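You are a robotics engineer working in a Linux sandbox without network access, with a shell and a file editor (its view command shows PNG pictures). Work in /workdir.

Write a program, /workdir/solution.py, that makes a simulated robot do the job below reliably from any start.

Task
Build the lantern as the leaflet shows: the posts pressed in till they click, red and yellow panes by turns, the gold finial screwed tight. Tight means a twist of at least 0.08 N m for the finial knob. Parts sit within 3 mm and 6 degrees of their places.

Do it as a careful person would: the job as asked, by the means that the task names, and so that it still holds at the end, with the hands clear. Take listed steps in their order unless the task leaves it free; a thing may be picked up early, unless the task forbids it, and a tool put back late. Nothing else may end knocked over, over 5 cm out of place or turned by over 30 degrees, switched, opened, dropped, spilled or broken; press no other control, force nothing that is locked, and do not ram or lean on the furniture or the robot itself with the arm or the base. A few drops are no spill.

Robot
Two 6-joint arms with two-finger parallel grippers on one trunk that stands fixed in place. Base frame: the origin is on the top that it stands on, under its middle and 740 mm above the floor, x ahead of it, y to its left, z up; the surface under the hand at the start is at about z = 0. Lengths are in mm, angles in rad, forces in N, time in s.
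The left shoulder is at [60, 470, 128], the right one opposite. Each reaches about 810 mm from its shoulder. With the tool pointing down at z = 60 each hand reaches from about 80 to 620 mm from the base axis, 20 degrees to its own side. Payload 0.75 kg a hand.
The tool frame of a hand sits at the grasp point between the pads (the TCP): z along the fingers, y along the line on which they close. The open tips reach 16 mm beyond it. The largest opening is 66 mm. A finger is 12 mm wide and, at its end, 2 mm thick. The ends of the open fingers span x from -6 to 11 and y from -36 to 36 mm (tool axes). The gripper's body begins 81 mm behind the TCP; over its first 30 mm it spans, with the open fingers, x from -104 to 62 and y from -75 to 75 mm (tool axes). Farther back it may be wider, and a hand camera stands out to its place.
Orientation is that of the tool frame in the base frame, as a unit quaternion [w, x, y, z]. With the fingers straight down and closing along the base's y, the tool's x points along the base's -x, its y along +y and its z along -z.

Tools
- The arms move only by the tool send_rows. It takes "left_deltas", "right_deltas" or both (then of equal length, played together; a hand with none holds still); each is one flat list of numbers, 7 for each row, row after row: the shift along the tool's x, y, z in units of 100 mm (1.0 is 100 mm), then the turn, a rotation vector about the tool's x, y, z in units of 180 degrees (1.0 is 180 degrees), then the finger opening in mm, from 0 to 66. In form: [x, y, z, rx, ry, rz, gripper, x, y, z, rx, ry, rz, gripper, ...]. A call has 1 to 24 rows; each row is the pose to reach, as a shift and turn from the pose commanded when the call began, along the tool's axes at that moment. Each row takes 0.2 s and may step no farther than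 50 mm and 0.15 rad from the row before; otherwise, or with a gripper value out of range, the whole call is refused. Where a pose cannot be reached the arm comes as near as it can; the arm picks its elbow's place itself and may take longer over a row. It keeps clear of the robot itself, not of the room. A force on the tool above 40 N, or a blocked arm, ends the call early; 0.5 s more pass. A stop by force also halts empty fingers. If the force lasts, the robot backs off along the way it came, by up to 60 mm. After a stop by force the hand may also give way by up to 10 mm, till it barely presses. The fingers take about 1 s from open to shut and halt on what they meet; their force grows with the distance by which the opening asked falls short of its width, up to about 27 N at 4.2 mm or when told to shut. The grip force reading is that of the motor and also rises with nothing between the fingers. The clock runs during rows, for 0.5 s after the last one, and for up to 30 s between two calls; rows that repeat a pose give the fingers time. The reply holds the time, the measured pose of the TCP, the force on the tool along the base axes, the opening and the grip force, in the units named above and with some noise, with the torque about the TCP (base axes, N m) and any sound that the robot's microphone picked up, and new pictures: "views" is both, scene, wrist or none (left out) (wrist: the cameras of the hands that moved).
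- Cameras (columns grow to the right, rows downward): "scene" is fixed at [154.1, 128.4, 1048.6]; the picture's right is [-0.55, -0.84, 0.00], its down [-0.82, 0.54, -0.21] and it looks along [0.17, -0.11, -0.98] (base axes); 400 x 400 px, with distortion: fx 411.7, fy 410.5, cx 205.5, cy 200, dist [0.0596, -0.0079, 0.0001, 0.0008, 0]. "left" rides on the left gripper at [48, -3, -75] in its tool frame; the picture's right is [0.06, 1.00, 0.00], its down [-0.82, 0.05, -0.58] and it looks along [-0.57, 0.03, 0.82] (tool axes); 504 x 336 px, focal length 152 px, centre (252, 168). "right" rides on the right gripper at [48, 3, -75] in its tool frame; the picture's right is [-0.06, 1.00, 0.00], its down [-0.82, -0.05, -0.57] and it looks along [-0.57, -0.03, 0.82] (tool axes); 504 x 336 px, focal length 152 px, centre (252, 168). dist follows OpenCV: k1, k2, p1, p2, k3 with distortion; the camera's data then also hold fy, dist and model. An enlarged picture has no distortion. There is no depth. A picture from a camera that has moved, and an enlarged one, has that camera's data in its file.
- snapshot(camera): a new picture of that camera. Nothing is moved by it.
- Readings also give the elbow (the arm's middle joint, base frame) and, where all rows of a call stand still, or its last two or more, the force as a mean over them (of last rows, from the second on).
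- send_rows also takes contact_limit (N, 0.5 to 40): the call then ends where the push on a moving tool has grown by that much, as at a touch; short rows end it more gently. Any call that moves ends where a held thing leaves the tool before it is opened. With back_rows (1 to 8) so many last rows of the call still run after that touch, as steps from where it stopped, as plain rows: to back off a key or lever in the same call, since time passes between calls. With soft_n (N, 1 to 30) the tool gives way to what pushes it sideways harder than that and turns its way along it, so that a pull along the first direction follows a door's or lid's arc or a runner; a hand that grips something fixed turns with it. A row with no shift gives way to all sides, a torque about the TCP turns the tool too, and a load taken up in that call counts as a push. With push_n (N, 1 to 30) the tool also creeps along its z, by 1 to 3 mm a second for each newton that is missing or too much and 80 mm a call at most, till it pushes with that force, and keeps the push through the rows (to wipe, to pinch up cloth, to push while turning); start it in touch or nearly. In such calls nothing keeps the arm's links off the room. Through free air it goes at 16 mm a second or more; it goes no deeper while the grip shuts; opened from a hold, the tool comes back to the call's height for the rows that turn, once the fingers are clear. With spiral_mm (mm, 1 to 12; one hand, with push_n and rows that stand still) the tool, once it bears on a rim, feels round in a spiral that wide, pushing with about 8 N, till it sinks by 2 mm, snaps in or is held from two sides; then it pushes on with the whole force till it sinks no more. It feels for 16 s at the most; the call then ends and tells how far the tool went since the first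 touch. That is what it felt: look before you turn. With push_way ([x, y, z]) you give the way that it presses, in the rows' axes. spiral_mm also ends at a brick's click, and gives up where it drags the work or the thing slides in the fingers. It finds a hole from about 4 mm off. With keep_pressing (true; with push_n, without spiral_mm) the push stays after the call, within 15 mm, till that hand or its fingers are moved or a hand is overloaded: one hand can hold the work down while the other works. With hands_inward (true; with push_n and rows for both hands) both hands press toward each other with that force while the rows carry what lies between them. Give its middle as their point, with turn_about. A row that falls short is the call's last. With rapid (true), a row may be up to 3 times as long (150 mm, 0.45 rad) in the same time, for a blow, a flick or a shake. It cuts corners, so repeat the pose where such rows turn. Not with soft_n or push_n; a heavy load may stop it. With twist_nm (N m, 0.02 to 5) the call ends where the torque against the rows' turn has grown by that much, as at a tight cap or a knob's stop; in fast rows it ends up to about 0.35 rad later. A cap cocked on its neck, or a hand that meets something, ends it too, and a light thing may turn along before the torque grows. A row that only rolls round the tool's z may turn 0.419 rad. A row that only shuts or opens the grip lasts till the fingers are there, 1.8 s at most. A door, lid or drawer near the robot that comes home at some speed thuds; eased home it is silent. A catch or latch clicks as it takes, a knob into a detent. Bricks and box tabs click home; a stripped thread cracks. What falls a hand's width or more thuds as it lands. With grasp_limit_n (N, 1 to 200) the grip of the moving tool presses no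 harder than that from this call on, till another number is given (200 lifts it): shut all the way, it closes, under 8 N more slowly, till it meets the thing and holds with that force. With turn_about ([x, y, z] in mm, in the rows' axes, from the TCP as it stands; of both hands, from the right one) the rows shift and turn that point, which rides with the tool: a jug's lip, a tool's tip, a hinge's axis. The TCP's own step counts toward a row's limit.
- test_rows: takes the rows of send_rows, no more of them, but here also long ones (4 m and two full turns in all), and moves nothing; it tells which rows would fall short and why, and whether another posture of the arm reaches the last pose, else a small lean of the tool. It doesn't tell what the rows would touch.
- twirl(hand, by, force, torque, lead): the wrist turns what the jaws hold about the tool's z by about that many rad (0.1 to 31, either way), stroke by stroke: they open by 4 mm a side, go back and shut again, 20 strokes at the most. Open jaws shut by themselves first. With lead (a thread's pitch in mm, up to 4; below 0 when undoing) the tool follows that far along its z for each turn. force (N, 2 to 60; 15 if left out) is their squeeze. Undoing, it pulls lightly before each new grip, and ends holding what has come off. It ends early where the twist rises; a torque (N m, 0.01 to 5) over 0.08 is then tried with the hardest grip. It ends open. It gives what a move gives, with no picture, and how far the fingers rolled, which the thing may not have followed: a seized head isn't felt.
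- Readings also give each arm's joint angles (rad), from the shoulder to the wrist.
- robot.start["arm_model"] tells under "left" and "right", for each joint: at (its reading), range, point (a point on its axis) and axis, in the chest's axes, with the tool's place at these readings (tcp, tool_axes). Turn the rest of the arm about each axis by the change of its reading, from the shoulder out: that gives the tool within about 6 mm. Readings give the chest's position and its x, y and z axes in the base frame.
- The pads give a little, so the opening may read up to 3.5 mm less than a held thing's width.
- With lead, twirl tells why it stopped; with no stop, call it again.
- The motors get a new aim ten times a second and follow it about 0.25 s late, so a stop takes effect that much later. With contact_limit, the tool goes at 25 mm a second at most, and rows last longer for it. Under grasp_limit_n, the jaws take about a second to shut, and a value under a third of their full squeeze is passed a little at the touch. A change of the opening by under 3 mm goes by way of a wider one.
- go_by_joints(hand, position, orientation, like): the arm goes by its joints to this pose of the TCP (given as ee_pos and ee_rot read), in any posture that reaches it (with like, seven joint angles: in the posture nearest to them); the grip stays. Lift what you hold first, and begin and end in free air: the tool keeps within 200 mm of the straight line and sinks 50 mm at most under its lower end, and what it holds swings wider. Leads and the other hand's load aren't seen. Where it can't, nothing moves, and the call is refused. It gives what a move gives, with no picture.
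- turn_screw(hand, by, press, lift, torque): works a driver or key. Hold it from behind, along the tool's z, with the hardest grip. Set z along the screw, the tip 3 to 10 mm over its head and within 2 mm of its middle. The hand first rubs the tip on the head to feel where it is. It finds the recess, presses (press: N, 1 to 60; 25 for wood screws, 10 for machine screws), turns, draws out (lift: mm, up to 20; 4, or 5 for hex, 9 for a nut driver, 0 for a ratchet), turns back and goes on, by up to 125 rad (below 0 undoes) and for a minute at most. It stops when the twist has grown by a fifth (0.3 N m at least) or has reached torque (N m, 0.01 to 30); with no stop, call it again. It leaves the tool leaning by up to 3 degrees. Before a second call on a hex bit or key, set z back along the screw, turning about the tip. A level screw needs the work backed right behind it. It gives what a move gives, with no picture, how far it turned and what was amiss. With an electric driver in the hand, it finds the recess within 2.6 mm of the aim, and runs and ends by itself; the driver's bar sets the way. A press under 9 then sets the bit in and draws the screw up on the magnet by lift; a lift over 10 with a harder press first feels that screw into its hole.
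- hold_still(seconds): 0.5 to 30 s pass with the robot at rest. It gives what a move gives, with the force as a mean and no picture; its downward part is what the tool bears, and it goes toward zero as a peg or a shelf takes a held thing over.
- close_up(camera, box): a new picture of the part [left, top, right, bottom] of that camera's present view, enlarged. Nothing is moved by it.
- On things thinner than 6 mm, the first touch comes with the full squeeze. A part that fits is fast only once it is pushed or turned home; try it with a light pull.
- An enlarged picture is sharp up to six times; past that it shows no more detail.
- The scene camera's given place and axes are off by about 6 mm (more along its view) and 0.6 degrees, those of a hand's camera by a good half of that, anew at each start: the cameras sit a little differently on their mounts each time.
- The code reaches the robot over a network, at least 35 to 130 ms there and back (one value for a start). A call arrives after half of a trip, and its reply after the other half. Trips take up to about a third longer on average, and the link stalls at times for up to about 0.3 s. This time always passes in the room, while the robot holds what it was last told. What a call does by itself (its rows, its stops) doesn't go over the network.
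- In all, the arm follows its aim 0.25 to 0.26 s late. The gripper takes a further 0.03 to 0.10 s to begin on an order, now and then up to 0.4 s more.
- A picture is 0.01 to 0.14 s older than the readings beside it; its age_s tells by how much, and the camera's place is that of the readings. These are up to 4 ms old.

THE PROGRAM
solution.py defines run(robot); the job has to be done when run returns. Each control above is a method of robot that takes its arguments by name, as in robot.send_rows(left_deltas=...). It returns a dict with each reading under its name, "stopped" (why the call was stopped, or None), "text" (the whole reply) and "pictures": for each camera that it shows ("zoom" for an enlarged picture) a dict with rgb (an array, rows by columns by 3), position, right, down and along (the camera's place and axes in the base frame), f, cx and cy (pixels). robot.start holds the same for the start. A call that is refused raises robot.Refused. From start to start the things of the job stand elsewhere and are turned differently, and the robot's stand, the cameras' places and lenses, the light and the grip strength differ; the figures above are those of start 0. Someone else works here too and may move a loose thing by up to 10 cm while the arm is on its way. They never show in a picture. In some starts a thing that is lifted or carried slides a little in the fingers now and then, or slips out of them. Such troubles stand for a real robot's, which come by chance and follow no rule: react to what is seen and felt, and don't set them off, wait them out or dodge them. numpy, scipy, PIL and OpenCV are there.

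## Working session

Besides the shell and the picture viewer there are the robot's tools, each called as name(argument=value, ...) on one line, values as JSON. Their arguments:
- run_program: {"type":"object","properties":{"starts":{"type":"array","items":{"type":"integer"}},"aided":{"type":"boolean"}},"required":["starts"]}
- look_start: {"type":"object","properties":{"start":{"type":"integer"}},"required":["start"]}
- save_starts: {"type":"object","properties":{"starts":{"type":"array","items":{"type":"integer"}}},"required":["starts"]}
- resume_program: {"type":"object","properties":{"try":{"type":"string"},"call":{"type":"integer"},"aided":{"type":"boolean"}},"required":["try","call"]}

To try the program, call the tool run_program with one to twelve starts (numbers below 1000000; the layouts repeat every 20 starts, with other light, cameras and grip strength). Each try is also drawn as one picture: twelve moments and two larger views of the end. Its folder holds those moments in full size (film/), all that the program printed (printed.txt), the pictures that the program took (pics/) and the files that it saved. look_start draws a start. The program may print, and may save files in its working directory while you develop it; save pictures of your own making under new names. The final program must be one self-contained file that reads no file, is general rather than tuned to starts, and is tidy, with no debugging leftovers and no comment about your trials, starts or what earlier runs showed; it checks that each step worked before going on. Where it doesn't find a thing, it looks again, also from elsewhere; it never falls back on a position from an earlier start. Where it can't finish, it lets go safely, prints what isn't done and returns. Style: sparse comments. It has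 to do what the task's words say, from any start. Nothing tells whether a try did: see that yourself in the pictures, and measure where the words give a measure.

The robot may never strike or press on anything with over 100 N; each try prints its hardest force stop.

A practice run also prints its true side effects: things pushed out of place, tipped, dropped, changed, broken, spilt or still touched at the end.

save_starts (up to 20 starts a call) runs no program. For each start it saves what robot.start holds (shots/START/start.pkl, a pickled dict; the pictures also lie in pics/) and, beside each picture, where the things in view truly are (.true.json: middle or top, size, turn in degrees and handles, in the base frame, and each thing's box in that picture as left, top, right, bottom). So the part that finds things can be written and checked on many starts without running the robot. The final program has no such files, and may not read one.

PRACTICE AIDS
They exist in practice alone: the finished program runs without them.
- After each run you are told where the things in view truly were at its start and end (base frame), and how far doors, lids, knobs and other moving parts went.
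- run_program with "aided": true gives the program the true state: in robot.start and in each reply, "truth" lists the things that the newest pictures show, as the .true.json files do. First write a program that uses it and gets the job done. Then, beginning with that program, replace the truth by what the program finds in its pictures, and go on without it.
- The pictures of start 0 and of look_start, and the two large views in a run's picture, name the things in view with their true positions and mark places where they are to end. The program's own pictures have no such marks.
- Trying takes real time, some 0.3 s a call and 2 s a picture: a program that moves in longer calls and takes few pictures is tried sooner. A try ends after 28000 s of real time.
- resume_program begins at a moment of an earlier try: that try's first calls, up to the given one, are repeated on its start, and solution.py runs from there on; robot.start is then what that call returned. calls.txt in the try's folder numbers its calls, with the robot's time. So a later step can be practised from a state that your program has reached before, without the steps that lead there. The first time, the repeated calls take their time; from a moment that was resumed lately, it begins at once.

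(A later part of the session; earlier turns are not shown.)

```bash
cd /workdir; ls runs/003_start5 runs/003_start5/*/; cat runs/003_start5/calls.txt; cd runs/003_start5; python3 -c "
import cv2,numpy as np
g=lambda n: cv2.resize(cv2.imread(n+'.png'),(600,600),interpolation=cv2.INTER_CUBIC)
cv2.imwrite('/workdir/dev/a.png',np.vstack([np.hstack([g('leaflet1'),g('leaflet2'),g('base')]),np.hstack([g('posts'),g('panes'),g('roof')])]))
"
```

```text
runs/003_start5:
all.png
base.png
calls.txt
film
film.png
frame.png
leaflet.png
leaflet1.png
leaflet2.png
panes.png
pics
posts.png
printed.txt
roof.png
solution.py

runs/003_start5/film/:
00_0s.png
01_0s.png
02_0s.png
03_0s.png
04_0s.png
05_0s.png
06_1s.png
07_1s.png
08_1s.png
09_1s.png
10_1s.png
11_1s.png

runs/003_start5/pics/:
000_left.json
000_left.png
000_right.json
000_right.png
000_scene.json
000_scene.png
001_zoom.json
001_zoom.png
002_zoom.json
002_zoom.png
003_zoom.json
003_zoom.png
004_zoom.json
004_zoom.png
005_zoom.json
005_zoom.png
006_zoom.json
006_zoom.png
007_zoom.json
007_zoom.png
008_zoom.json
008_zoom.png
009_zoom.json
009_zoom.png
1 0.1 s close_up
2 0.1 s close_up
3 0.2 s close_up
4 0.3 s close_up
5 0.3 s close_up
6 0.4 s close_up
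7 0.5 s close_up
8 0.6 s close_up
9 0.6 s close_up
```

View /workdir/dev/a.png

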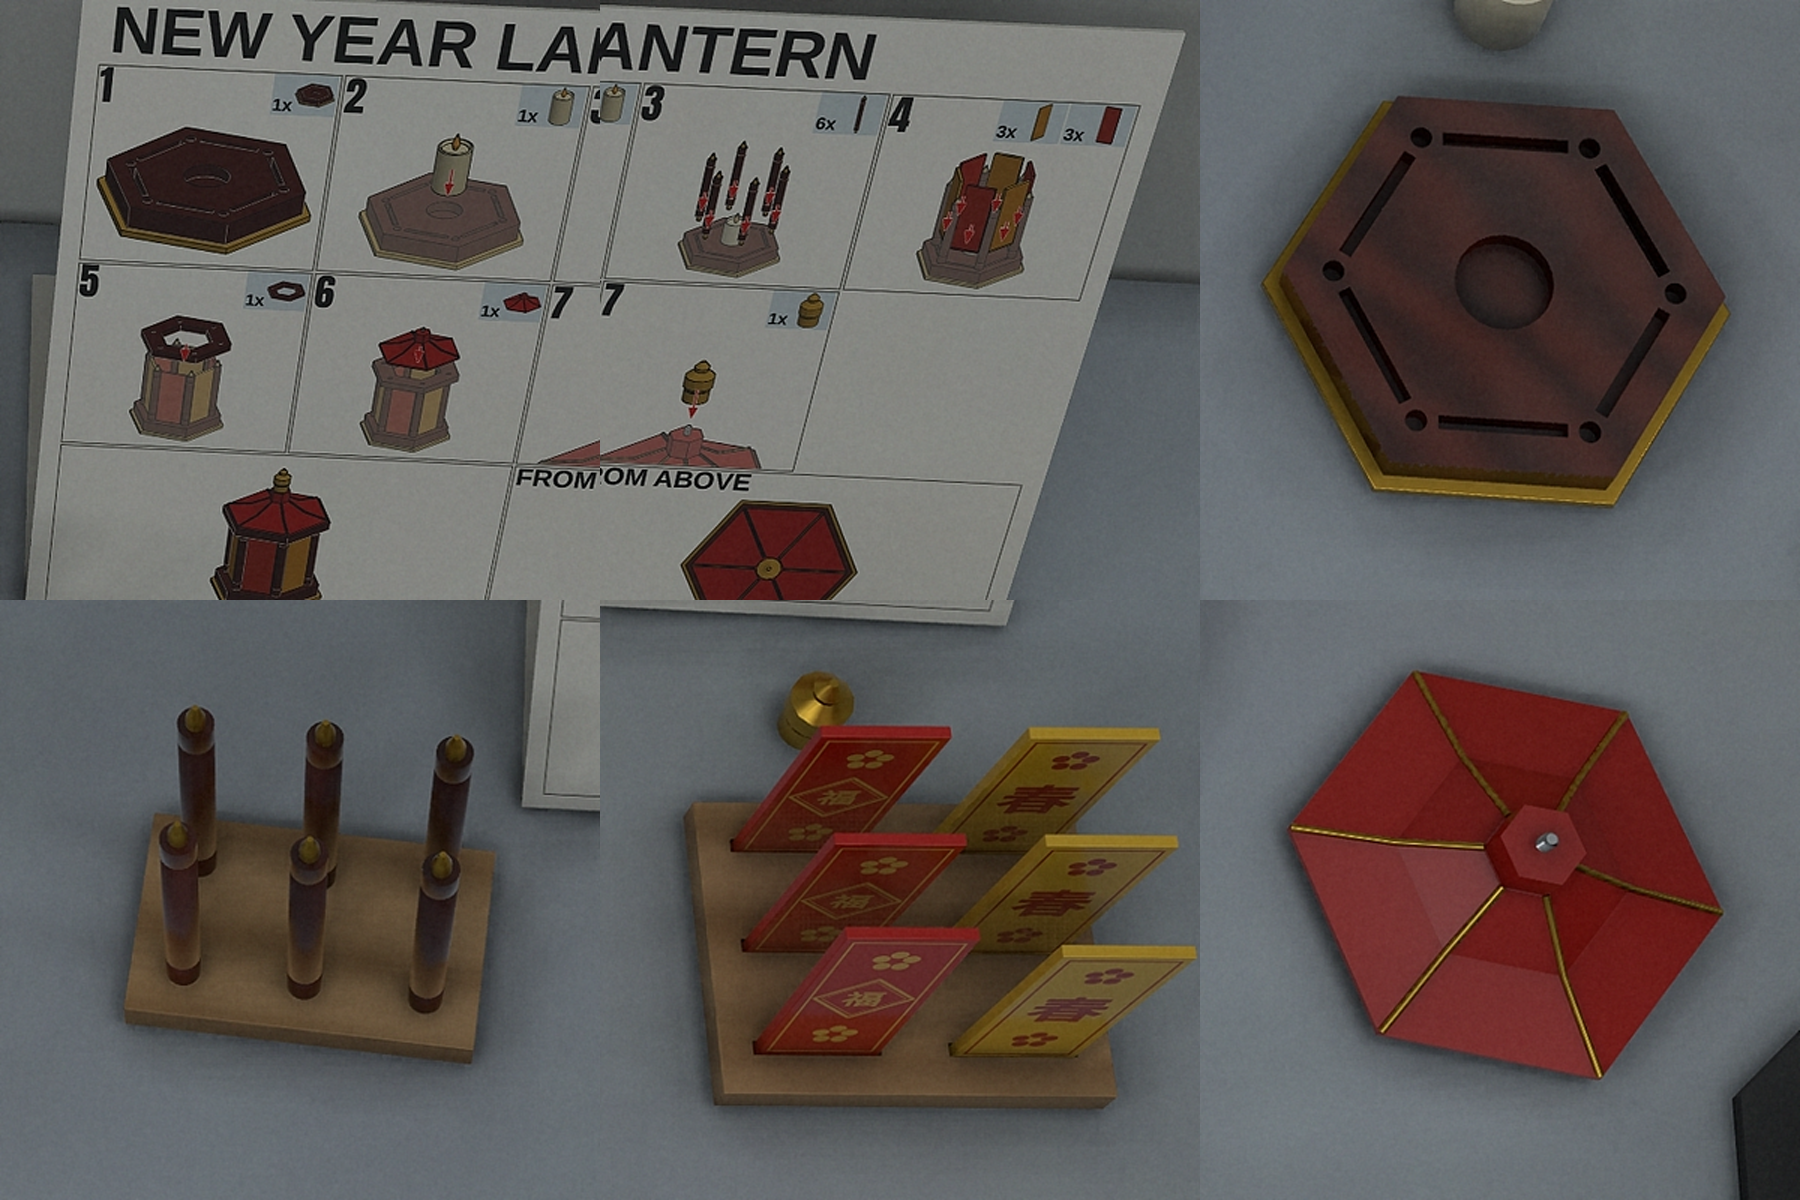

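View /workdir/runs/003_start5/film.png

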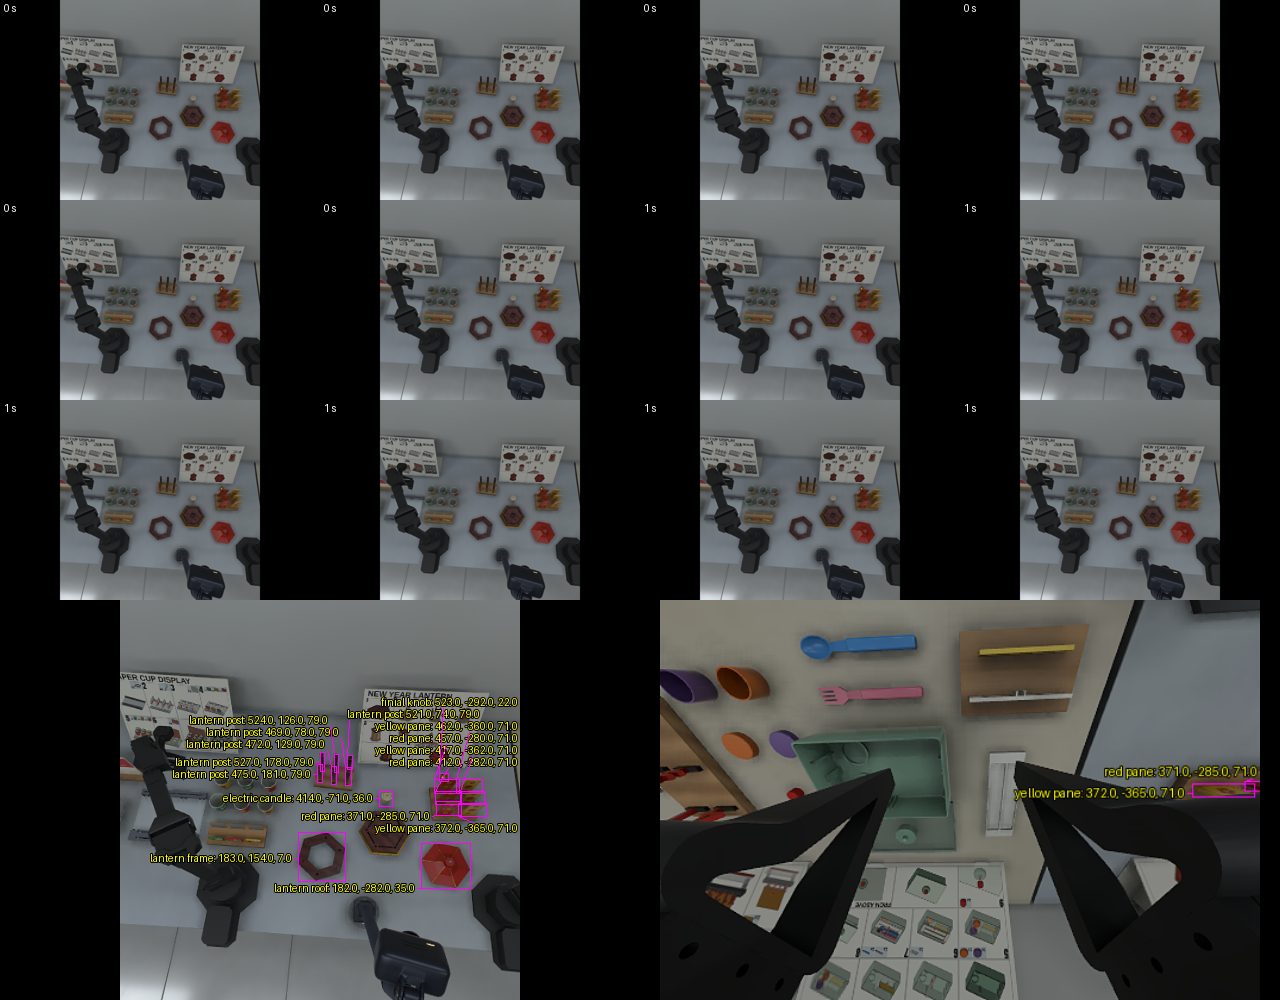

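```bash
cd /workdir; grep -l "lantern base" shots/*/pics/*.true.json; grep -ho '"name": "[a-z ]*"' shots/*/pics/*.true.json | sort | uniq -c
cat > dev/kin.py <<'E'
import numpy as np, cv2, pickle
from scipy.spatial.transform import Rotation as Rot
def rv(v): return cv2.Rodrigues(np.asarray(v,float))[0]
def vr(R): return Rot.from_matrix(R).as_rotvec()
def pose(R,p):
    T=np.eye(4); T[:3,:3]=R; T[:3,3]=p; return T
def inv(T): return pose(T[:3,:3].T,-T[:3,:3].T@T[:3,3])
def down(p,yaw=0,pitch=0,roll=0): return pose(rv([0,0,np.radians(yaw)])@np.diag([-1.,1,-1])@rv([0,np.radians(pitch),0])@rv([np.radians(roll),0,0]),p)
def read(r,h):
    w,x,y,z=r[h+'_ee_rot']; return pose(Rot.from_quat([x,y,z,w]).as_matrix(),r[h+'_ee_pos'])
def campose(p): return pose(np.array([p['right'],p['down'],p['along']]).T,p['position'])
def quat(T):
    x,y,z,w=Rot.from_matrix(T[:3,:3]).as_quat(); return [float(w),float(x),float(y),float(z)]
J=[0,1,3,4,5,6]
def fk(m,q,chest=np.array([0,0,128.])):
    T=np.eye(4)
    for i in J:
        R=rv(np.array(m['axis'][i])*(q[i]-m['at'][i])); p=np.array(m['point'][i])
        T=T@pose(R,p-R@p)
    T=T@pose(np.array(m['tool_axes']).T,m['tcp']); T[:3,3]+=chest
    return T
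class Rec:
    def __init__(s,robot):
        s.r=robot; s.log=[('start',{},robot.start)]; s.cmd={h:read(robot.start,h) for h in('left','right')}; s.gap={'left':66,'right':66}; s.last=robot.start
    def call(s,n,tag='',**k):
        try: r=getattr(s.r,n)(**k)
        except s.r.Refused as e:
            print('REFUSED',n,tag,e); return None
        s.log.append((n+':'+tag,k,dict(r,cmd={h:s.cmd[h].copy() for h in s.cmd})))
        if 'left_ee_pos' in r: s.last=r
        return r
    def save(s): pickle.dump(s.log,open('log.pkl','wb'))
    def joints(s,h,T):
        old=s.cmd[h]; s.cmd[h]=T
        r=s.call('go_by_joints',hand=h,position=T[:3,3].tolist(),orientation=quat(T))
        if r is None: s.cmd[h]=old
        return r
    def rows(s,h,Ts,gap=None,tag='',**k):
        if gap is not None: s.gap[h]=gap
        C=inv(s.cmd[h]); d=[]
        for T in Ts:
            D=C@T; d+=list(D[:3,3]/100)+list(vr(D[:3,:3])/np.pi)+[s.gap[h]]
        old=s.cmd[h]; s.cmd[h]=Ts[-1]
        r=s.call('send_rows',tag,**{h+'_deltas':[float(v) for v in d]},**k)
        if r is None: s.cmd[h]=old
        return r
    def move(s,h,T,gap=None,step=30,hold=0,tag='',**k):
        C=s.cmd[h]; w=vr(C[:3,:3].T@T[:3,:3]); d=T[:3,3]-C[:3,3]
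        n=int(max(1,np.ceil(np.linalg.norm(d)/step),np.ceil(np.linalg.norm(w)/0.13)))
        Ts=[pose(C[:3,:3]@rv(w*i/n),C[:3,3]+d*i/n) for i in range(1,n+1)]+[T]*hold
        while len(Ts)>24:
            s.rows(h,Ts[:24],gap); Ts=Ts[24:]
        return s.rows(h,Ts,gap,tag,**k)
    def zoom(s,cam,p,P,half,tag=''):
        X=inv(campose(p))@np.r_[P,1]; u=p['cx']+p['f']*X[0]/X[2]; v=p['cy']+p['f']*X[1]/X[2]
        H,W=p['rgb'].shape[:2]; a=half*W/H
        u=min(max(u,a),W-a); v=min(max(v,half),H-half)
        return s.call('close_up',tag,camera=cam,box=[int(u-a),int(v-half),int(u+a),int(v+half)])
def backproj(p,uv,z):
    d=p['right']*(uv[0]-p['cx'])/p['f']+p['down']*(uv[1]-p['cy'])/p['f']+p['along']
    return p['position']+d*(z-p['position'][2])/d[2]
E
cat > solution.py <<'E'
import sys; sys.path.insert(0,'/workdir/dev')
from kin import *
import time
def run(robot):
    R=Rec(robot)
    B=backproj(robot.start['pictures']['scene'],(265.5,231),30); print(B)
    try:
        h='left'
        r=R.move(h,down([370,500,260])); print(r['text'])
        r=R.joints(h,down([330,200,260])); print(r['text'])
        for yaw,dx,z in [(0,0,120),(-60,0,120),(-120,0,160),(-180,0,160),(60,0,160),(0,-30,170)]:
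            t=time.time()
            T=down([B[0]+dx,B[1],z],yaw)
            r=R.move(h,T,hold=2,views='wrist',tag='base'); 
            if r is None: continue
            print(r['text'] if yaw==0 else r['stopped'],time.time()-t)
            R.zoom(h,r['pictures'][h],B,110,'base')
        # small steps
        T=R.cmd[h].copy()
        for ax in range(3):
            for d in [1,2,3,4,6,8,10,8,6,4,2,0,-2,-4,0]:
                U=T.copy(); U[ax,3]+=d
                r=R.rows(h,[U],tag='step')
                print(ax,d,np.round(np.array(r[h+'_ee_pos'])-T[:3,3],1),r[h+'_joint angles'],r[h+'_contact_force'])
        R.move(h,down([300,200,260]))
    finally: R.save()
E
```

```text
shots/8/pics/000_left.true.json
shots/8/pics/000_right.true.json
shots/8/pics/000_scene.true.json
     57 "name": "electric candle"
     60 "name": "finial knob"
      3 "name": "lantern base"
     60 "name": "lantern frame"
    360 "name": "lantern post"
     60 "name": "lantern roof"
      3 "name": "post holder"
    180 "name": "red pane"
    177 "name": "yellow pane"
```

run_program(starts=[5], aided=true)

```text
start 5: the program ran to its end; ended at 55 s after 60 calls; force stops 0; side effects: none; picture: runs/004_start5/film.png
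truly, at the start (base frame, mm): electric candle middle [414.0, -71.0, 36.0], turned 130.0 degrees; red pane middle [371.0, -285.0, 71.0], turned -87.0 degrees; yellow pane middle [372.0, -365.0, 71.0], turned -87.0 degrees; red pane middle [412.0, -282.0, 71.0], turned -87.0 degrees; yellow pane middle [417.0, -362.0, 71.0], turned -87.0 degrees; red pane middle [457.0, -280.0, 71.0], turned -87.0 degrees; yellow pane middle [462.0, -360.0, 71.0], turned -87.0 degrees; lantern frame middle [183.0, 154.0, 7.0], turned -69.0 degrees; lantern roof middle [182.0, -282.0, 35.0], turned 82.0 degrees; lantern post middle [475.0, 181.0, 79.0], turned 87.0 degrees; lantern post middle [472.0, 129.0, 79.0], turned 87.0 degrees; lantern post middle [469.0, 78.0, 79.0], turned 87.0 degrees; lantern post middle [527.0, 178.0, 79.0], turned 87.0 degrees; lantern post middle [524.0, 126.0, 79.0], turned 87.0 degrees; lantern post middle [521.0, 74.0, 79.0], turned 87.0 degrees; finial knob middle [523.0, -292.0, 22.0], turned 38.0 degrees
truly, at the end (base frame, mm): electric candle middle [414.0, -71.0, 36.0], turned 130.0 degrees; red pane middle [371.0, -285.0, 71.0], turned -87.0 degrees; yellow pane middle [372.0, -365.0, 71.0], turned -87.0 degrees; red pane middle [412.0, -282.0, 71.0], turned -87.0 degrees; yellow pane middle [417.0, -362.0, 71.0], turned -87.0 degrees; red pane middle [457.0, -280.0, 71.0], turned -87.0 degrees; yellow pane middle [462.0, -360.0, 71.0], turned -87.0 degrees; lantern frame middle [183.0, 154.0, 7.0], turned -69.0 degrees; lantern roof middle [182.0, -282.0, 35.0], turned 82.0 degrees; lantern post middle [475.0, 181.0, 79.0], turned 87.0 degrees; lantern post middle [472.0, 129.0, 79.0], turned 87.0 degrees; lantern post middle [469.0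, 78.0, 79.0], turned 87.0 degrees; lantern post middle [527.0, 178.0, 79.0], turned 87.0 degrees; lantern post middle [524.0, 126.0, 79.0], turned 87.0 degrees; lantern post middle [521.0, 74.0, 79.0], turned 87.0 degrees; finial knob middle [523.0, -292.0, 22.0], turned 38.0 degrees
] [6.9, -15.1, -0.4]
1 4 [ 27.8  26.6 -56.9] [1.189, 0.944, 0.0, 0.435, -0.002, 1.805, -3.054] [0.7, -2.9, -4.5]
1 6 [ 25.2  25.4 -56.7] [1.192, 0.942, 0.0, 0.436, -0.002, 1.803, -3.049] [5.4, -11.0, -1.4]
1 8 [ 23.8  24.9 -56.3] [1.196, 0.942, 0.0, 0.436, -0.002, 1.805, -3.046] [1.8, -3.4, -2.9]
1 10 [ 21.9  23.1 -51.7] [1.199, 0.944, 0.0, 0.417, -0.002, 1.812, -3.04] [4.6, -11.8, 0.8]
1 8 [ 21.8  23.1 -51.6] [1.201, 0.942, 0.0, 0.419, -0.002, 1.812, -3.04] [6.8, -16.4, 2.1]
1 6 [ 23.6  24.1 -53.5] [1.197, 0.941, 0.0, 0.429, -0.002, 1.806, -3.042] [8.2, -20.9, 2.6]
1 4 [ 25.   24.5 -53.6] [1.194, 0.942, 0.0, 0.428, -0.002, 1.806, -3.046] [3.6, -9.6, -1.4]
1 2 [ 27.6  25.9 -54.4] [1.189, 0.941, 0.0, 0.433, -0.002, 1.805, -3.051] [8.1, -21.5, 3.0]
1 0 [ 28.6  26.1 -54.3] [1.187, 0.942, 0.0, 0.429, -0.002, 1.806, -3.053] [1.4, -6.7, -2.1]
1 -2 [ 30.4  27.4 -56. ] [1.183, 0.941, 0.0, 0.44, -0.002, 1.801, -3.056] [9.9, -22.6, 2.5]
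1 -4 [ 31.8  28.  -55.7] [1.18, 0.941, 0.0, 0.436, -0.002, 1.803, -3.058] [4.6, -10.5, -1.7]
1 0 [ 31.8  28.  -55.4] [1.18, 0.941, 0.0, 0.438, -0.002, 1.803, -3.058] [4.7, -10.2, -1.1]
2 1 [ 31.8  28.  -55.2] [1.18, 0.939, 0.0, 0.438, -0.002, 1.803, -3.058] [4.4, -9.7, -1.3]
2 2 [ 31.6  28.2 -53.7] [1.18, 0.941, 0.0, 0.431, -0.002, 1.808, -3.058] [-0.2, 1.8, -4.9]
2 3 [ 31.6  27.7 -49.5] [1.182, 0.944, 0.0, 0.41, -0.002, 1.819, -3.058] [-2.3, 5.6, -4.2]
2 4 [ 31.3  27.8 -47.8] [1.182, 0.944, 0.0, 0.403, -0.002, 1.826, -3.058] [-2.9, 7.3, -4.7]
2 6 [ 31.2  27.7 -43.4] [1.182, 0.949, 0.0, 0.38, -0.002, 1.84, -3.058] [-2.8, 7.8, -4.8]
2 8 [ 31.3  27.5 -36.7] [1.182, 0.956, 0.0, 0.344, -0.002, 1.862, -3.058] [-4.3, 11.1, -3.4]
2 10 [ 31.6  27.1 -32. ] [1.182, 0.972, 0.0, 0.295, -0.002, 1.888, -3.058] [-4.2, 9.8, -0.7]
2 8 [ 31.5  27.4 -37.6] [1.182, 0.965, 0.0, 0.326, -0.002, 1.871, -3.058] [3.7, -7.0, 2.2]
2 6 [ 31.6  27.5 -43.4] [1.182, 0.96, 0.0, 0.36, -0.002, 1.852, -3.058] [3.9, -8.4, 1.6]
2 4 [ 31.7  27.1 -47.5] [1.182, 0.955, 0.0, 0.382, -0.002, 1.836, -3.058] [6.7, -15.1, 2.7]
2 2 [ 31.2  27.8 -54.9] [1.182, 0.946, 0.0, 0.424, -0.002, 1.812, -3.058] [9.8, -22.7, 1.5]
2 0 [ 31.4  27.7 -56.7] [1.182, 0.942, 0.0, 0.44, -0.002, 1.801, -3.058] [9.5, -23.1, 1.8]
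2 -2 [ 31.3  28.  -58.5] [1.182, 0.935, 0.0, 0.457, -0.002, 1.789, -3.058] [9.5, -24.8, 3.1]
2 -4 [ 30.9  27.4 -58.7] [1.182, 0.935, 0.0, 0.459, -0.002, 1.785, -3.058] [8.9, -21.8, 3.1]
2 0 [ 30.8  27.8 -55.5] [1.182, 0.939, 0.0, 0.442, -0.002, 1.799, -3.058] [-0.4, 2.7, -5.8]
```

```bash
cd /workdir; head -c 7000 runs/004_start5/printed.txt
```

```text
[273.13219516 -79.53846648  30.        ]
time: 1.8
left_ee_pos: [369.2, 500.1, 253.5]
left_ee_rot: [-0.008, 0.004, 1.0, 0.003]
left_contact_force: [1.1, 0.3, -5.1]
left_torque: [-0.04, -0.28, -0.05]
left_finger_gap: 66.0
left_grasp_force: 0.0
left_joint angles: [-0.093, -0.148, 0.0, 1.653, -0.007, 1.653, -0.101]
left_elbow: [75.0, 471.0, 434.0]
right_ee_pos: [259.7, -767.8, 212.8]
right_ee_rot: [-0.007, 0.002, 1.0, 0.008]
right_contact_force: [-0.2, -0.7, 0.0]
right_torque: [0.12, 0.03, 0.03]
right_finger_gap: 66.0
right_grasp_force: 0.2
right_joint angles: [-0.979, 0.012, 0.0, 1.607, -0.003, 1.543, -0.976]
right_elbow: [94.9, -522.0, 426.9]
left joints allow a turn about the tool's z of: [2.967, -3.142]
chest position: [0.1, 0.1, 128.1]
chest axes: [[1.0, 0.0, 0.0], [0.0, 1.0, 0.0], [0.0, 0.0, 1.0]]
time: 3.5
left_ee_pos: [329.7, 201.5, 253.9]
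left_ee_rot: [-0.007, 0.001, 1.0, 0.008]
left_contact_force: [-7.7, 6.9, -6.3]
left_torque: [-0.16, -0.23, 0.03]
left_finger_gap: 66.0
left_grasp_force: 0.2
left_joint angles: [0.784, 0.091, 0.0, 1.374, -0.002, 1.698, 0.782]
left_elbow: [121.0, 409.0, 421.1]
right_ee_pos: [259.7, -767.8, 212.8]
right_ee_rot: [-0.007, 0.002, 1.0, 0.008]
right_contact_force: [-0.1, -0.7, -0.2]
right_torque: [0.07, 0.0, 0.04]
right_finger_gap: 66.0
right_grasp_force: 0.0
right_joint angles: [-0.979, 0.012, 0.0, 1.607, -0.003, 1.543, -0.976]
right_elbow: [94.9, -522.0, 426.9]
chest position: [0.1, 0.1, 128.1]
chest axes: [[1.0, 0.0, 0.0], [0.0, 1.0, 0.0], [0.0, 0.0, 1.0]]
time: 6.3
left_ee_pos: [277.3, -57.8, 124.3]
left_ee_rot: [-0.002, 0.0, 1.0, 0.006]
left_contact_force: [-1.9, 4.5, 1.1]
left_torque: [-0.21, -0.1, -0.01]
left_finger_gap: 66.0
left_grasp_force: 0.1
left_joint angles: [1.18, 1.031, 0.0, 0.225, 0.0, 1.897, 1.18]
left_elbow: [169.9, 203.9, 230.9]
left hand out of reach, approached as far as the arm can: row 11 (row 11: the arm is stretched; short by 25.0 mm and 0.0 rad)
right_ee_pos: [259.8, -767.8, 212.9]
right_ee_rot: [-0.007, 0.002, 1.0, 0.008]
right_contact_force: [-0.5, -0.6, -0.1]
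right_torque: [0.11, -0.01, 0.03]
right_finger_gap: 66.0
right_grasp_force: 0.0
right_joint angles: [-0.977, 0.012, 0.0, 1.607, -0.003, 1.543, -0.976]
right_elbow: [94.9, -522.0, 426.9]
left joints allow a turn about the tool's z of: [4.189, -1.745]
chest position: [0.1, 0.1, 128.1]
chest axes: [[1.0, 0.0, 0.0], [0.0, 1.0, 0.0], [0.0, 0.0, 1.0]] 2.691864252090454
None 3.7331533432006836
None 1.2256724834442139
None 3.3766114711761475
None 4.0510594844818115
time: 17.9
left_ee_pos: [276.1, -54.7, 115.3]
left_ee_rot: [-0.012, 0.854, -0.519, -0.015]
left_contact_force: [1.0, -4.0, -3.2]
left_torque: [0.01, -0.01, 0.03]
left_finger_gap: 66.0
left_grasp_force: 0.0
left_joint angles: [1.18, 1.002, 0.0, 0.314, -0.002, 1.864, -3.054]
left_elbow: [168.3, 207.0, 240.0]
left hand out of reach, approached as far as the arm can: row 1 (row 1: joint 6 at its end (1 is at the shoulder); short by 3.0 mm and 0.122 rad)
right_ee_pos: [259.9, -767.9, 212.9]
right_ee_rot: [-0.007, 0.002, 1.0, 0.008]
right_contact_force: [0.3, 0.0, 0.0]
right_torque: [0.04, -0.02, 0.01]
right_finger_gap: 66.0
right_grasp_force: 0.1
right_joint angles: [-0.977, 0.012, 0.0, 1.607, -0.003, 1.543, -0.974]
right_elbow: [94.9, -522.0, 426.9]
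left joints allow a turn about the tool's z of: [0.0, -6.109]
chest position: [0.1, 0.1, 128.1]
chest axes: [[1.0, 0.0, 0.0], [0.0, 1.0, 0.0], [0.0, 0.0, 1.0]] 1.176403284072876
0 1 [ 31.9  25.5 -56.2] [1.182, 0.983, 0.0, 0.36, -0.002, 1.841, -3.054] [6.9, -19.6, 0.5]
0 2 [ 31.8  25.6 -55.8] [1.182, 0.979, 0.0, 0.363, -0.002, 1.84, -3.054] [7.3, -19.5, 1.1]
0 3 [ 31.2  26.9 -56.3] [1.182, 0.956, 0.0, 0.408, -0.002, 1.817, -3.054] [9.0, -22.0, 2.7]
0 4 [ 30.8  27.6 -56.1] [1.182, 0.941, 0.0, 0.438, -0.002, 1.801, -3.054] [9.6, -23.8, 2.8]
0 6 [ 29.8  29.4 -56.2] [1.183, 0.916, 0.0, 0.489, -0.002, 1.778, -3.054] [10.1, -24.8, 2.5]
0 8 [ 29.1  31.4 -55.8] [1.183, 0.895, 0.0, 0.527, -0.002, 1.759, -3.054] [10.5, -25.7, 2.9]
0 10 [ 27.6  33.3 -55.2] [1.183, 0.874, 0.0, 0.565, -0.002, 1.742, -3.054] [10.4, -26.0, 3.7]
0 8 [ 28.3  31.8 -50.9] [1.183, 0.876, 0.0, 0.546, -0.002, 1.751, -3.054] [-3.7, 8.4, -4.9]
0 6 [ 29.   30.1 -41.9] [1.183, 0.88, 0.0, 0.51, -0.002, 1.768, -3.054] [-6.8, 18.7, -4.3]
0 4 [ 29.6  28.5 -41.9] [1.183, 0.895, 0.0, 0.476, -0.002, 1.784, -3.054] [-7.9, 19.7, -6.1]
0 2 [ 30.5  26.8 -41.2] [1.183, 0.922, 0.0, 0.426, -0.002, 1.808, -3.054] [-7.6, 18.2, -3.6]
0 0 [ 31.8  23.2 -38.8] [1.183, 0.979, 0.0, 0.305, -0.002, 1.864, -3.054] [-2.5, 7.0, 1.0]
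0 -2 [ 31.6  23.1 -41.3] [1.183, 0.997, 0.0, 0.278, -0.002, 1.881, -3.054] [-2.5, 7.5, -0.4]
0 -4 [ 31.6  23.1 -41.4] [1.183, 0.998, 0.0, 0.278, -0.002, 1.881, -3.054] [-1.0, 1.4, 1.4]
0 0 [ 29.9  27.2 -58.8] [1.183, 0.951, 0.0, 0.428, -0.002, 1.81, -3.054] [8.3, -21.4, 0.9]
1 1 [ 29.6  28.1 -58.7] [1.183, 0.948, 0.0, 0.435, -0.002, 1.808, -3.054] [3.3, -8.8, -2.0]
1 2 [ 29.6  27.3 -57.4] [1.185, 0.944, 0.0, 0.436, -0.002, 1.805, -3.054] [5.9, -15.2, 0.8]
1 3 [ 28.2  26.9 -57.3] [1.187, 0.944, 0.0, 0.436, -0.002, 1.805, -3.054] [6.9, -15.1, -0.4]
1 4 [ 27.8  26.6 -56.9] [1.189, 0.944, 0.0, 0.435, -0.002, 1.805, -3.054] [0.7, -2.9, -4.5]
1 6 [ 25.2  25.4 -56.7] [1.192, 0.942, 0.0, 0.436, -0.002, 1.803, -3.049] [5.4, -11.0, -1.4]
1 8 [ 23.8  24.9 -56.3] [1.196, 0.942, 0.0, 0.436, -0.002, 1.805, -3.046] [1.8, -3.4, -2.9]
1 10 [ 21.9  23.1 -51.7] [1.199, 0.944, 0.0, 0.417, -0.002, 1.812, -3.04] [4.6, -11.8, 0.8]
1 8 [ 21.8  23.1 -51.6] [1.201, 0.942, 0.0, 0.419, -0.002, 1.812, -3.04] [6.8, -16.4, 2.1]
1 6 [ 23.6  24.1 -53.5] [1.197, 0.941, 0.0, 0.429, -0.002, 1.806, -3.042] [8.2, -20.9, 2.6]
1 4 [ 25.   24.5 -53.6] [1.194, 0.942, 0.0, 0.428, -0.002, 1.806, -3.046] [3.6, -9.6, -1.4]
1 2 [ 27.6  25.9 -54.4] [1.189, 0.941, 0.0, 0.433, -0.002, 1.805, -3.051] [8.1, -21.5, 3.0]
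1 0 [ 28.6  26.1 -54.3] [1.187, 0.942, 0.0, 0.429, -0.002, 1.806, -3.053] [1.4, -6.7, -2.1]
1 -2 [ 30.4  27.4 -56. ] [1.183, 0.941, 0.0, 0.44, -0.002, 1.801, -3.056] [9.9, -22.6, 2.5]
1 -4 [ 31.8  28.  -55.7] [1.18, 0.941, 0.0, 0.436, -0.002, 1.803, -3.058] [4.6, -10.5, -1.7]
1 0 [ 31.8  28.  -55.4] [1.18, 0.941, 0.0, 0.438, -0.002, 1.803, -3.058] [4.7, -10.2, -1.1]
2 1 [ 31.8  28.  -55.2] [1.18, 0.939, 0.0, 0.438, -0.002, 1.803, -3.058] [4.4, -9.7, -1.3]
2 2 [ 31.6  28.2 -53.7] [1.18, 0.941, 0.0, 0.431, -0.002, 1.808, -3.058] [-0.2, 1.8, -4.9]
2 3 [ 31.6  27.7 -49.5] [1.182, 0.944, 0.0, 0.41, -0.002, 1.819, -3.058] [-2.3, 5.6, -4.2]
2 4 [ 31.3  27.8 -47.8] [1.182, 0.944, 0.0, 0.403, -0.002, 1.826, -3.058] [-2.9, 7.3, -4.7]
2 6 [ 31.2  27.7 -43.4] [1.182, 0.949, 0.0, 0.38, -0.002, 1.84, -3.058] [-2.8, 7.8, -4.8]
2 8 [ 31.3  27.5 -36.7] [1.182, 0.956, 0.0, 0.344, -0.002, 1.862, -3.058] [-4.3, 11.1, -3.4]
2 10 [ 31.6  27.1 -32. ] [1.182, 0.972, 0.0, 0.295, -0.002, 1.888, -3.058] [-4.2, 9.8, -0.7]
2 8 [ 31.5  27.4 -37.6] [1.182, 0.965, 0.0, 0.326, -0.002, 1.871, -3.058] [3.7, -7.0, 2.2]
2 6 [ 31.6  27.5 -43.4] [1.182, 0.96, 0.0, 0.36, -
```

```bash
cd /workdir; cat > dev/mont.py <<'E'
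import sys,cv2,numpy as np,pickle
def mont(ims,cols,name='/workdir/dev/a.png',size=None):
    if size: ims=[cv2.resize(i,size,interpolation=cv2.INTER_AREA if i.shape[1]>size[0] else cv2.INTER_CUBIC) for i in ims]
    H=max(i.shape[0] for i in ims); W=max(i.shape[1] for i in ims)
    rows=-(-len(ims)//cols); m=np.zeros((rows*H,cols*W,3),np.uint8)
    for k,i in enumerate(ims):
        if i.ndim==2: i=np.dstack([i]*3)
        m[k//cols*H:k//cols*H+i.shape[0],k%cols*W:k%cols*W+i.shape[1]]=i
    cv2.imwrite(name,m[:,:,::-1])
def load(run):
    import glob
    return pickle.load(open(glob.glob(f'/workdir/runs/{run}*/log.pkl')[0],'rb'))
def pics(log):
    return [(n,c,p,r) for n,k,r in log for c,p in r.get('pictures',{}).items()]
E
cd dev; python3 -c "
from mont import *
P=pics(load('004'))
for n,c,p,r in P: print(n,c,p['rgb'].shape,p['f'],p['cx'],p['cy'])
mont([p['rgb'] for n,c,p,r in P[3:9]],3)
"
```

```text
start scene (400, 400, 3) 354.3 205.5 200.0
start right (336, 504, 3) 151.9 252.0 168.0
start left (336, 504, 3) 151.9 252.0 168.0
send_rows:base left (336, 504, 3) 151.9 252.0 168.0
close_up:base zoom (336, 504, 3) 232.0 285.6 256.6
send_rows:base left (336, 504, 3) 151.9 252.0 168.0
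close_up:base zoom (336, 504, 3) 232.0 274.9 223.0
send_rows:base left (336, 504, 3) 151.9 252.0 168.0
close_up:base zoom (336, 504, 3) 232.0 270.3 219.9
send_rows:base left (336, 504, 3) 151.9 252.0 168.0
close_up:base zoom (336, 504, 3) 232.0 233.7 213.8
send_rows:base left (336, 504, 3) 151.9 252.0 168.0
close_up:base zoom (336, 504, 3) 232.0 226.0 256.6
send_rows:base left (336, 504, 3) 151.9 252.0 168.0
close_up:base zoom (336, 504, 3) 232.0 226.0 256.6
```

View /workdir/dev/a.png

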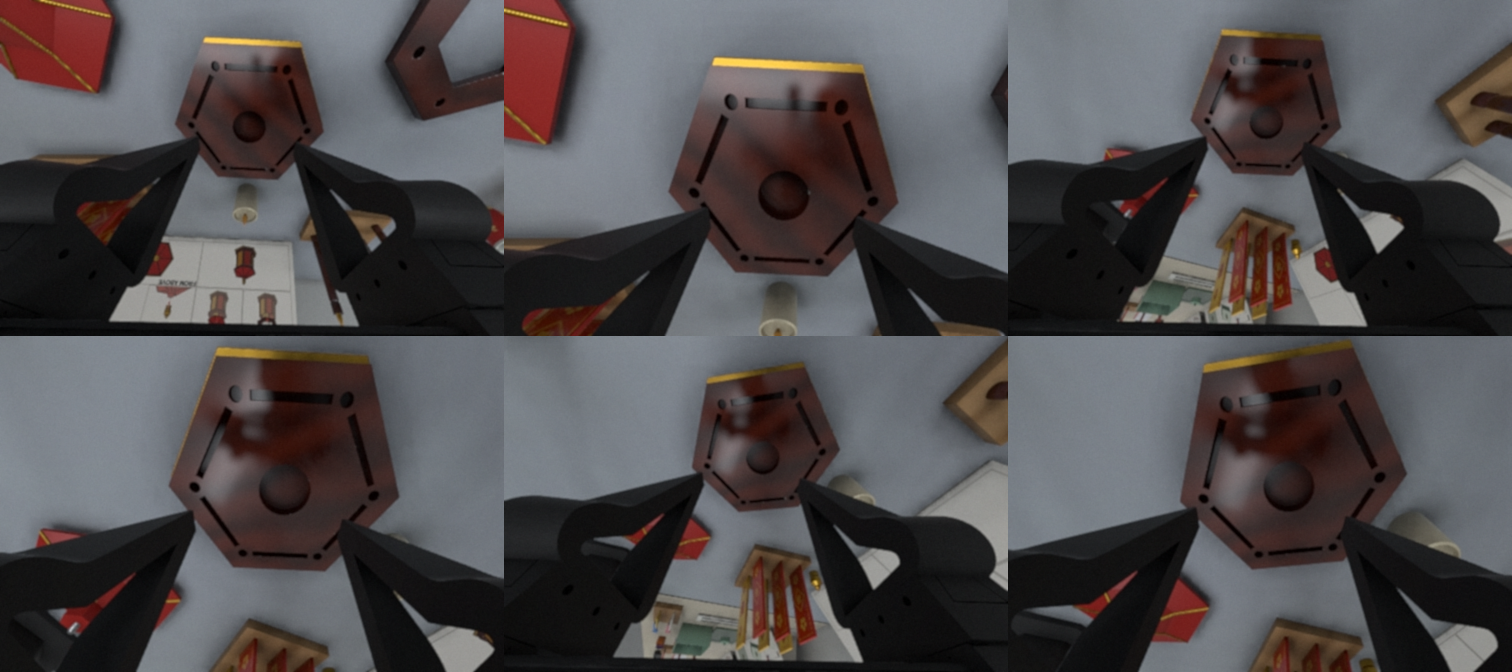

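```bash
cd /workdir/dev; cat > basepos.py <<'E'
from kin import *
from mont import *
def project(p,P):
    X=(P-p['position'])@np.array([p['right'],p['down'],p['along']]).T
    x,y=X[...,0]/X[...,2],X[...,1]/X[...,2]
    if 'dist' in p:
        k1,k2,p1,p2,k3=p['dist']; r=x*x+y*y; g=1+k1*r+k2*r*r+k3*r**3
        x,y=x*g+2*p1*x*y+p2*(r+2*x*x),y*g+p1*(r+2*y*y)+2*p2*x*y
    return np.stack([p['cx']+p['f']*x,p['cy']+p.get('fy',p['f'])*y],-1)
ims=[]
for s in range(20):
    p=pickle.load(open(f'../shots/{s}/start.pkl','rb'))['pictures']['scene']
    X,Y=np.meshgrid(np.arange(450,130,-1.),np.arange(100,-220,-1.),indexing='ij')
    uv=project(p,np.stack([X,Y,X*0+30],-1)).astype(np.float32)-.5
    im=cv2.remap(p['rgb'],uv[...,0],uv[...,1],cv2.INTER_CUBIC)
    im=np.clip(im*1.6,0,255).astype(np.uint8)
    for x in range(150,450,50): cv2.line(im,(0,450-x),(320,450-x),(0,255,0) if x==300 else (0,120,0))
    for y in range(-200,100,50): cv2.line(im,(100-y,0),(100-y,320),(0,255,0) if y==0 else (0,120,0))
    cv2.putText(im,str(s),(5,20),0,0.7,(255,255,0),2)
    ims.append(im)
mont(ims,5)
E
python3 basepos.py
```

```text
(no output)
```

View /workdir/dev/a.png

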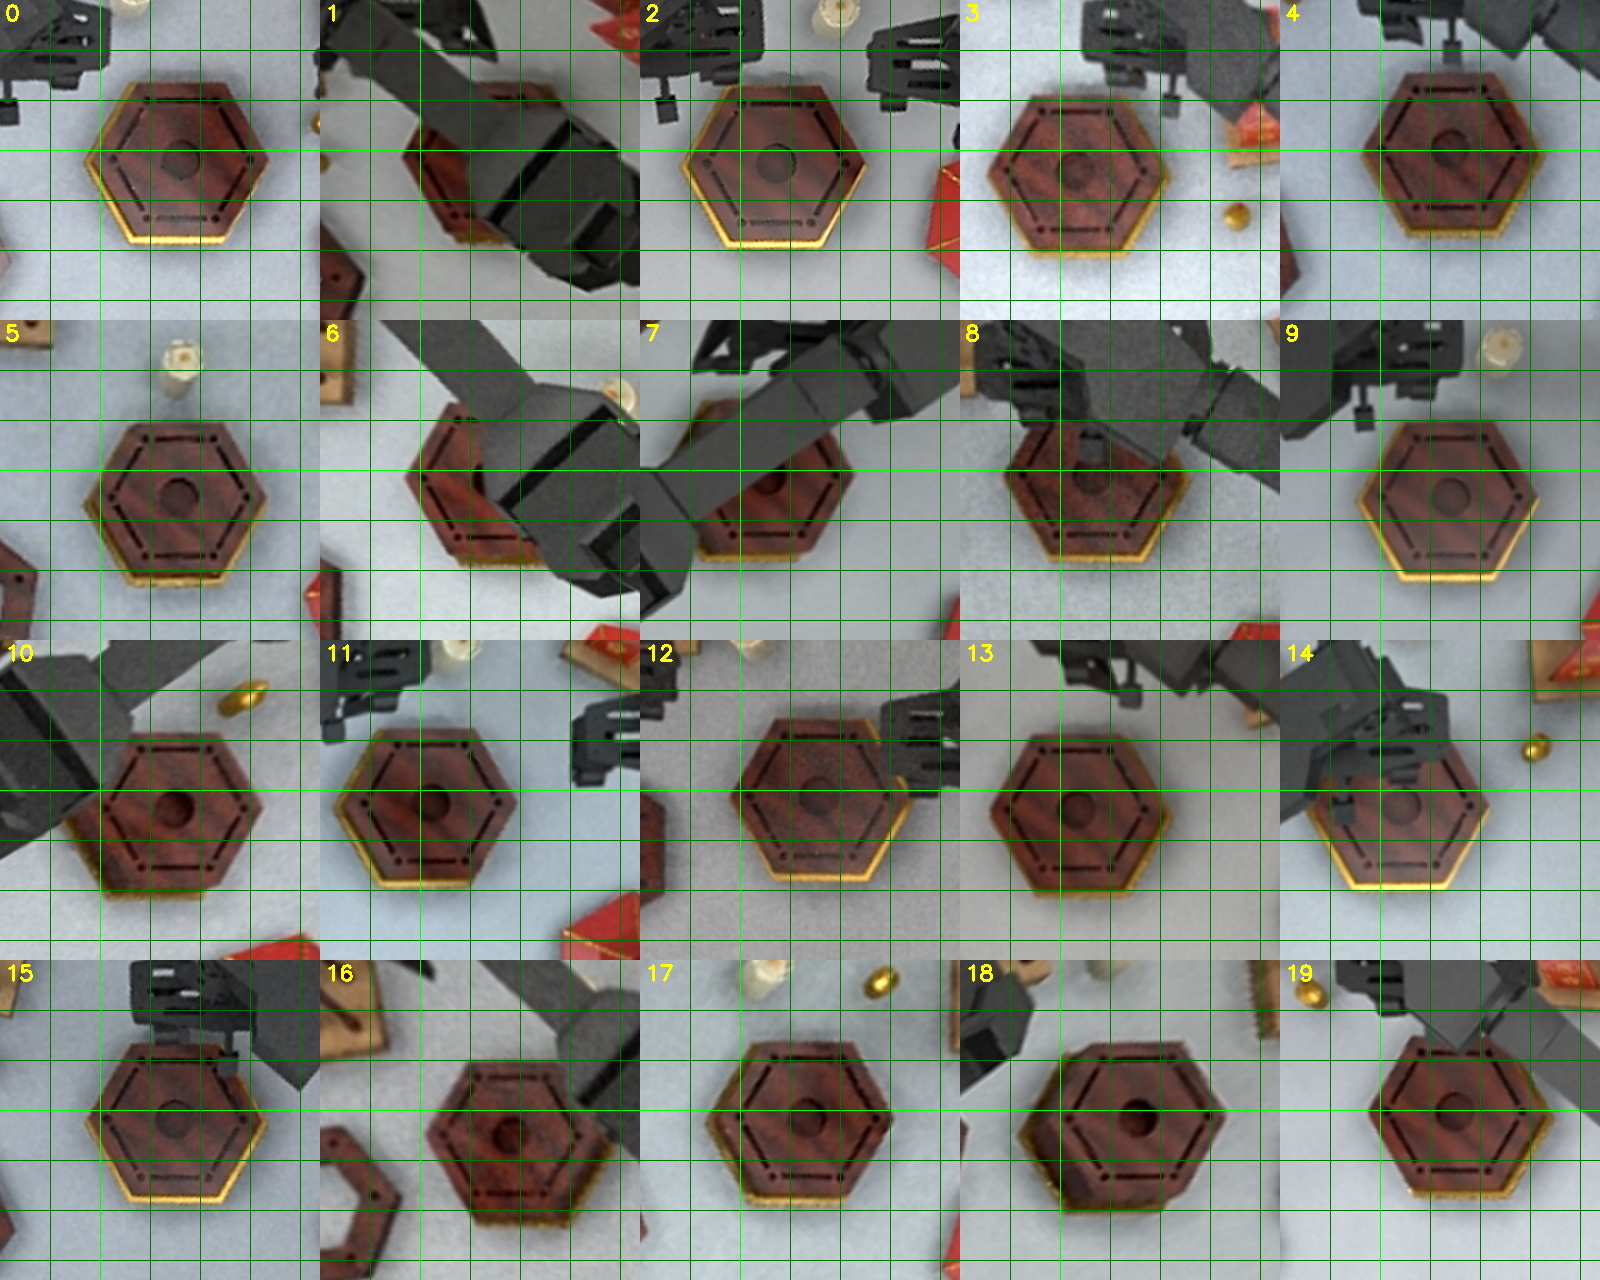

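```bash
cd /workdir; cat > solution.py <<'E'
import sys; sys.path.insert(0,'/workdir/dev')
from kin import *
def run(robot):
    R=Rec(robot)
    B=np.array([273,-79.5,30])
    def note(r,t):
        if r is None: return
        print(t,r['stopped'],[l for l in r['text'].split('\n') if 'reach' in l or 'sound' in l])
    try:
        L,H='left','right'
        R.move(L,down([370,400,280])); R.move(H,down([300,-450,280]))
        R.move(H,down([280,-100,260],0),gap=30)
        R.move(L,down([300,250,300],-90)); 
        r=R.move(L,down([280,110,290],-90,-55),hold=2,views='wrist',tag='grip0'); note(r,'side')
        print(R.cmd[L])
        R.zoom(L,r['pictures'][L],[280,-100,310],70,'grip0')
        R.move(H,down([280,-100,260],90),gap=30,hold=2)
        r=R.call('snapshot','grip90',camera=L); R.zoom(L,r['pictures'][L],[280,-100,310],70,'grip90')
        R.move(H,down([280,-100,260],180),gap=30,hold=2)
        r=R.call('snapshot','grip180',camera=L); R.zoom(L,r['pictures'][L],[280,-100,310],70,'grip180')
        R.move(L,down([300,250,300],-30,-20))
        # posts from the side
        r=R.move(L,down([400,190,170],-35,-45),hold=2,views='wrist',tag='posts'); note(r,'posts')
        R.zoom(L,r['pictures'][L],[475,181,140],28,'posttop')
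        R.zoom(L,r['pictures'][L],[475,181,80],80,'post')
        r=R.move(L,down([185,154,150],0,10),hold=2,views='wrist',tag='frame'); note(r,'frame')
        R.zoom(L,r['pictures'][L],[183,154,14],80,'frame')
        R.move(L,down([300,300,280],-30))
        rng=np.random.default_rng(0)
        for yaw in [180,140,100,60,20,-20,-60,-100,-60,0,60,120]:
            T=down(B+[rng.uniform(-50,30),rng.uniform(-70,20),rng.uniform(100,190)],yaw,rng.uniform(-10,20),rng.uniform(-10,10))
            r=R.move(H,T,gap=66,hold=2,views='wrist',tag='base'); note(r,yaw)
            R.zoom(H,r['pictures'][H],B,75,'base')
        R.move(H,down([230,-282,220],120))
        r=R.move(H,down([182,-282,160],90,10),hold=2,views='wrist',tag='roof'); note(r,'roof')
        R.zoom(H,r['pictures'][H],[182,-282,40],80,'roof')
        r=R.move(H,down([250,-300,250],60,-10))
        r=R.move(H,down([300,-320,200],0,-25),hold=2,views='wrist',tag='rack'); note(r,'rack')
        R.zoom(H,r['pictures'][H],[410,-320,70],80,'rack')
        r=R.move(H,down([300,-320,260],0,0))
        r=R.move(H,down([410,-320,230],0,0),hold=2,views='wrist',tag='rack'); note(r,'rack')
        R.zoom(H,r['pictures'][H],[410,-320,100],80,'rack')
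        r=R.move(H,down([380,-130,230],40,-20))
        r=R.move(H,down([380,-120,110],40,-25),hold=2,views='wrist',tag='candle'); note(r,'candle')
        R.zoom(H,r['pictures'][H],[414,-71,36],50,'candle')
        r=R.move(H,down([380,-130,230],40,-20))
        r=R.move(H,down([300,-400,280],40,0))
        for yaw,t in [(-60,10),(-60,25),(-30,25),(-90,25),(-70,35),(-60,15),(-10,15),(-110,15)]:
            T=down(B+[rng.uniform(-40,10),rng.uniform(60,90),rng.uniform(130,170)],yaw,-t,rng.uniform(-5,5))
            r=R.move(L,T,gap=66,hold=2,views='wrist',tag='base'); note(r,yaw)
            R.zoom(L,r['pictures'][L],B,75,'base')
        # small steps
        h=H
        R.move(L,down([300,300,280],-30))
        T=down([280,-100,180],60); R.move(h,T,hold=2)
        for ax in range(3):
            for d in [1,2,3,4,6,8,10,8,6,4,2,0,-2,-4,0]:
                U=T.copy(); U[ax,3]+=d
                r=R.rows(h,[U],tag='step')
    finally: R.save()
E
cd dev; python3 -c "
from kin import *
print(down([0,0,0],0,-30).round(2))"
```

```text
[[-0.87  0.    0.5   0.  ]
 [ 0.    1.    0.    0.  ]
 [-0.5   0.   -0.87  0.  ]
 [ 0.    0.    0.    1.  ]]
```

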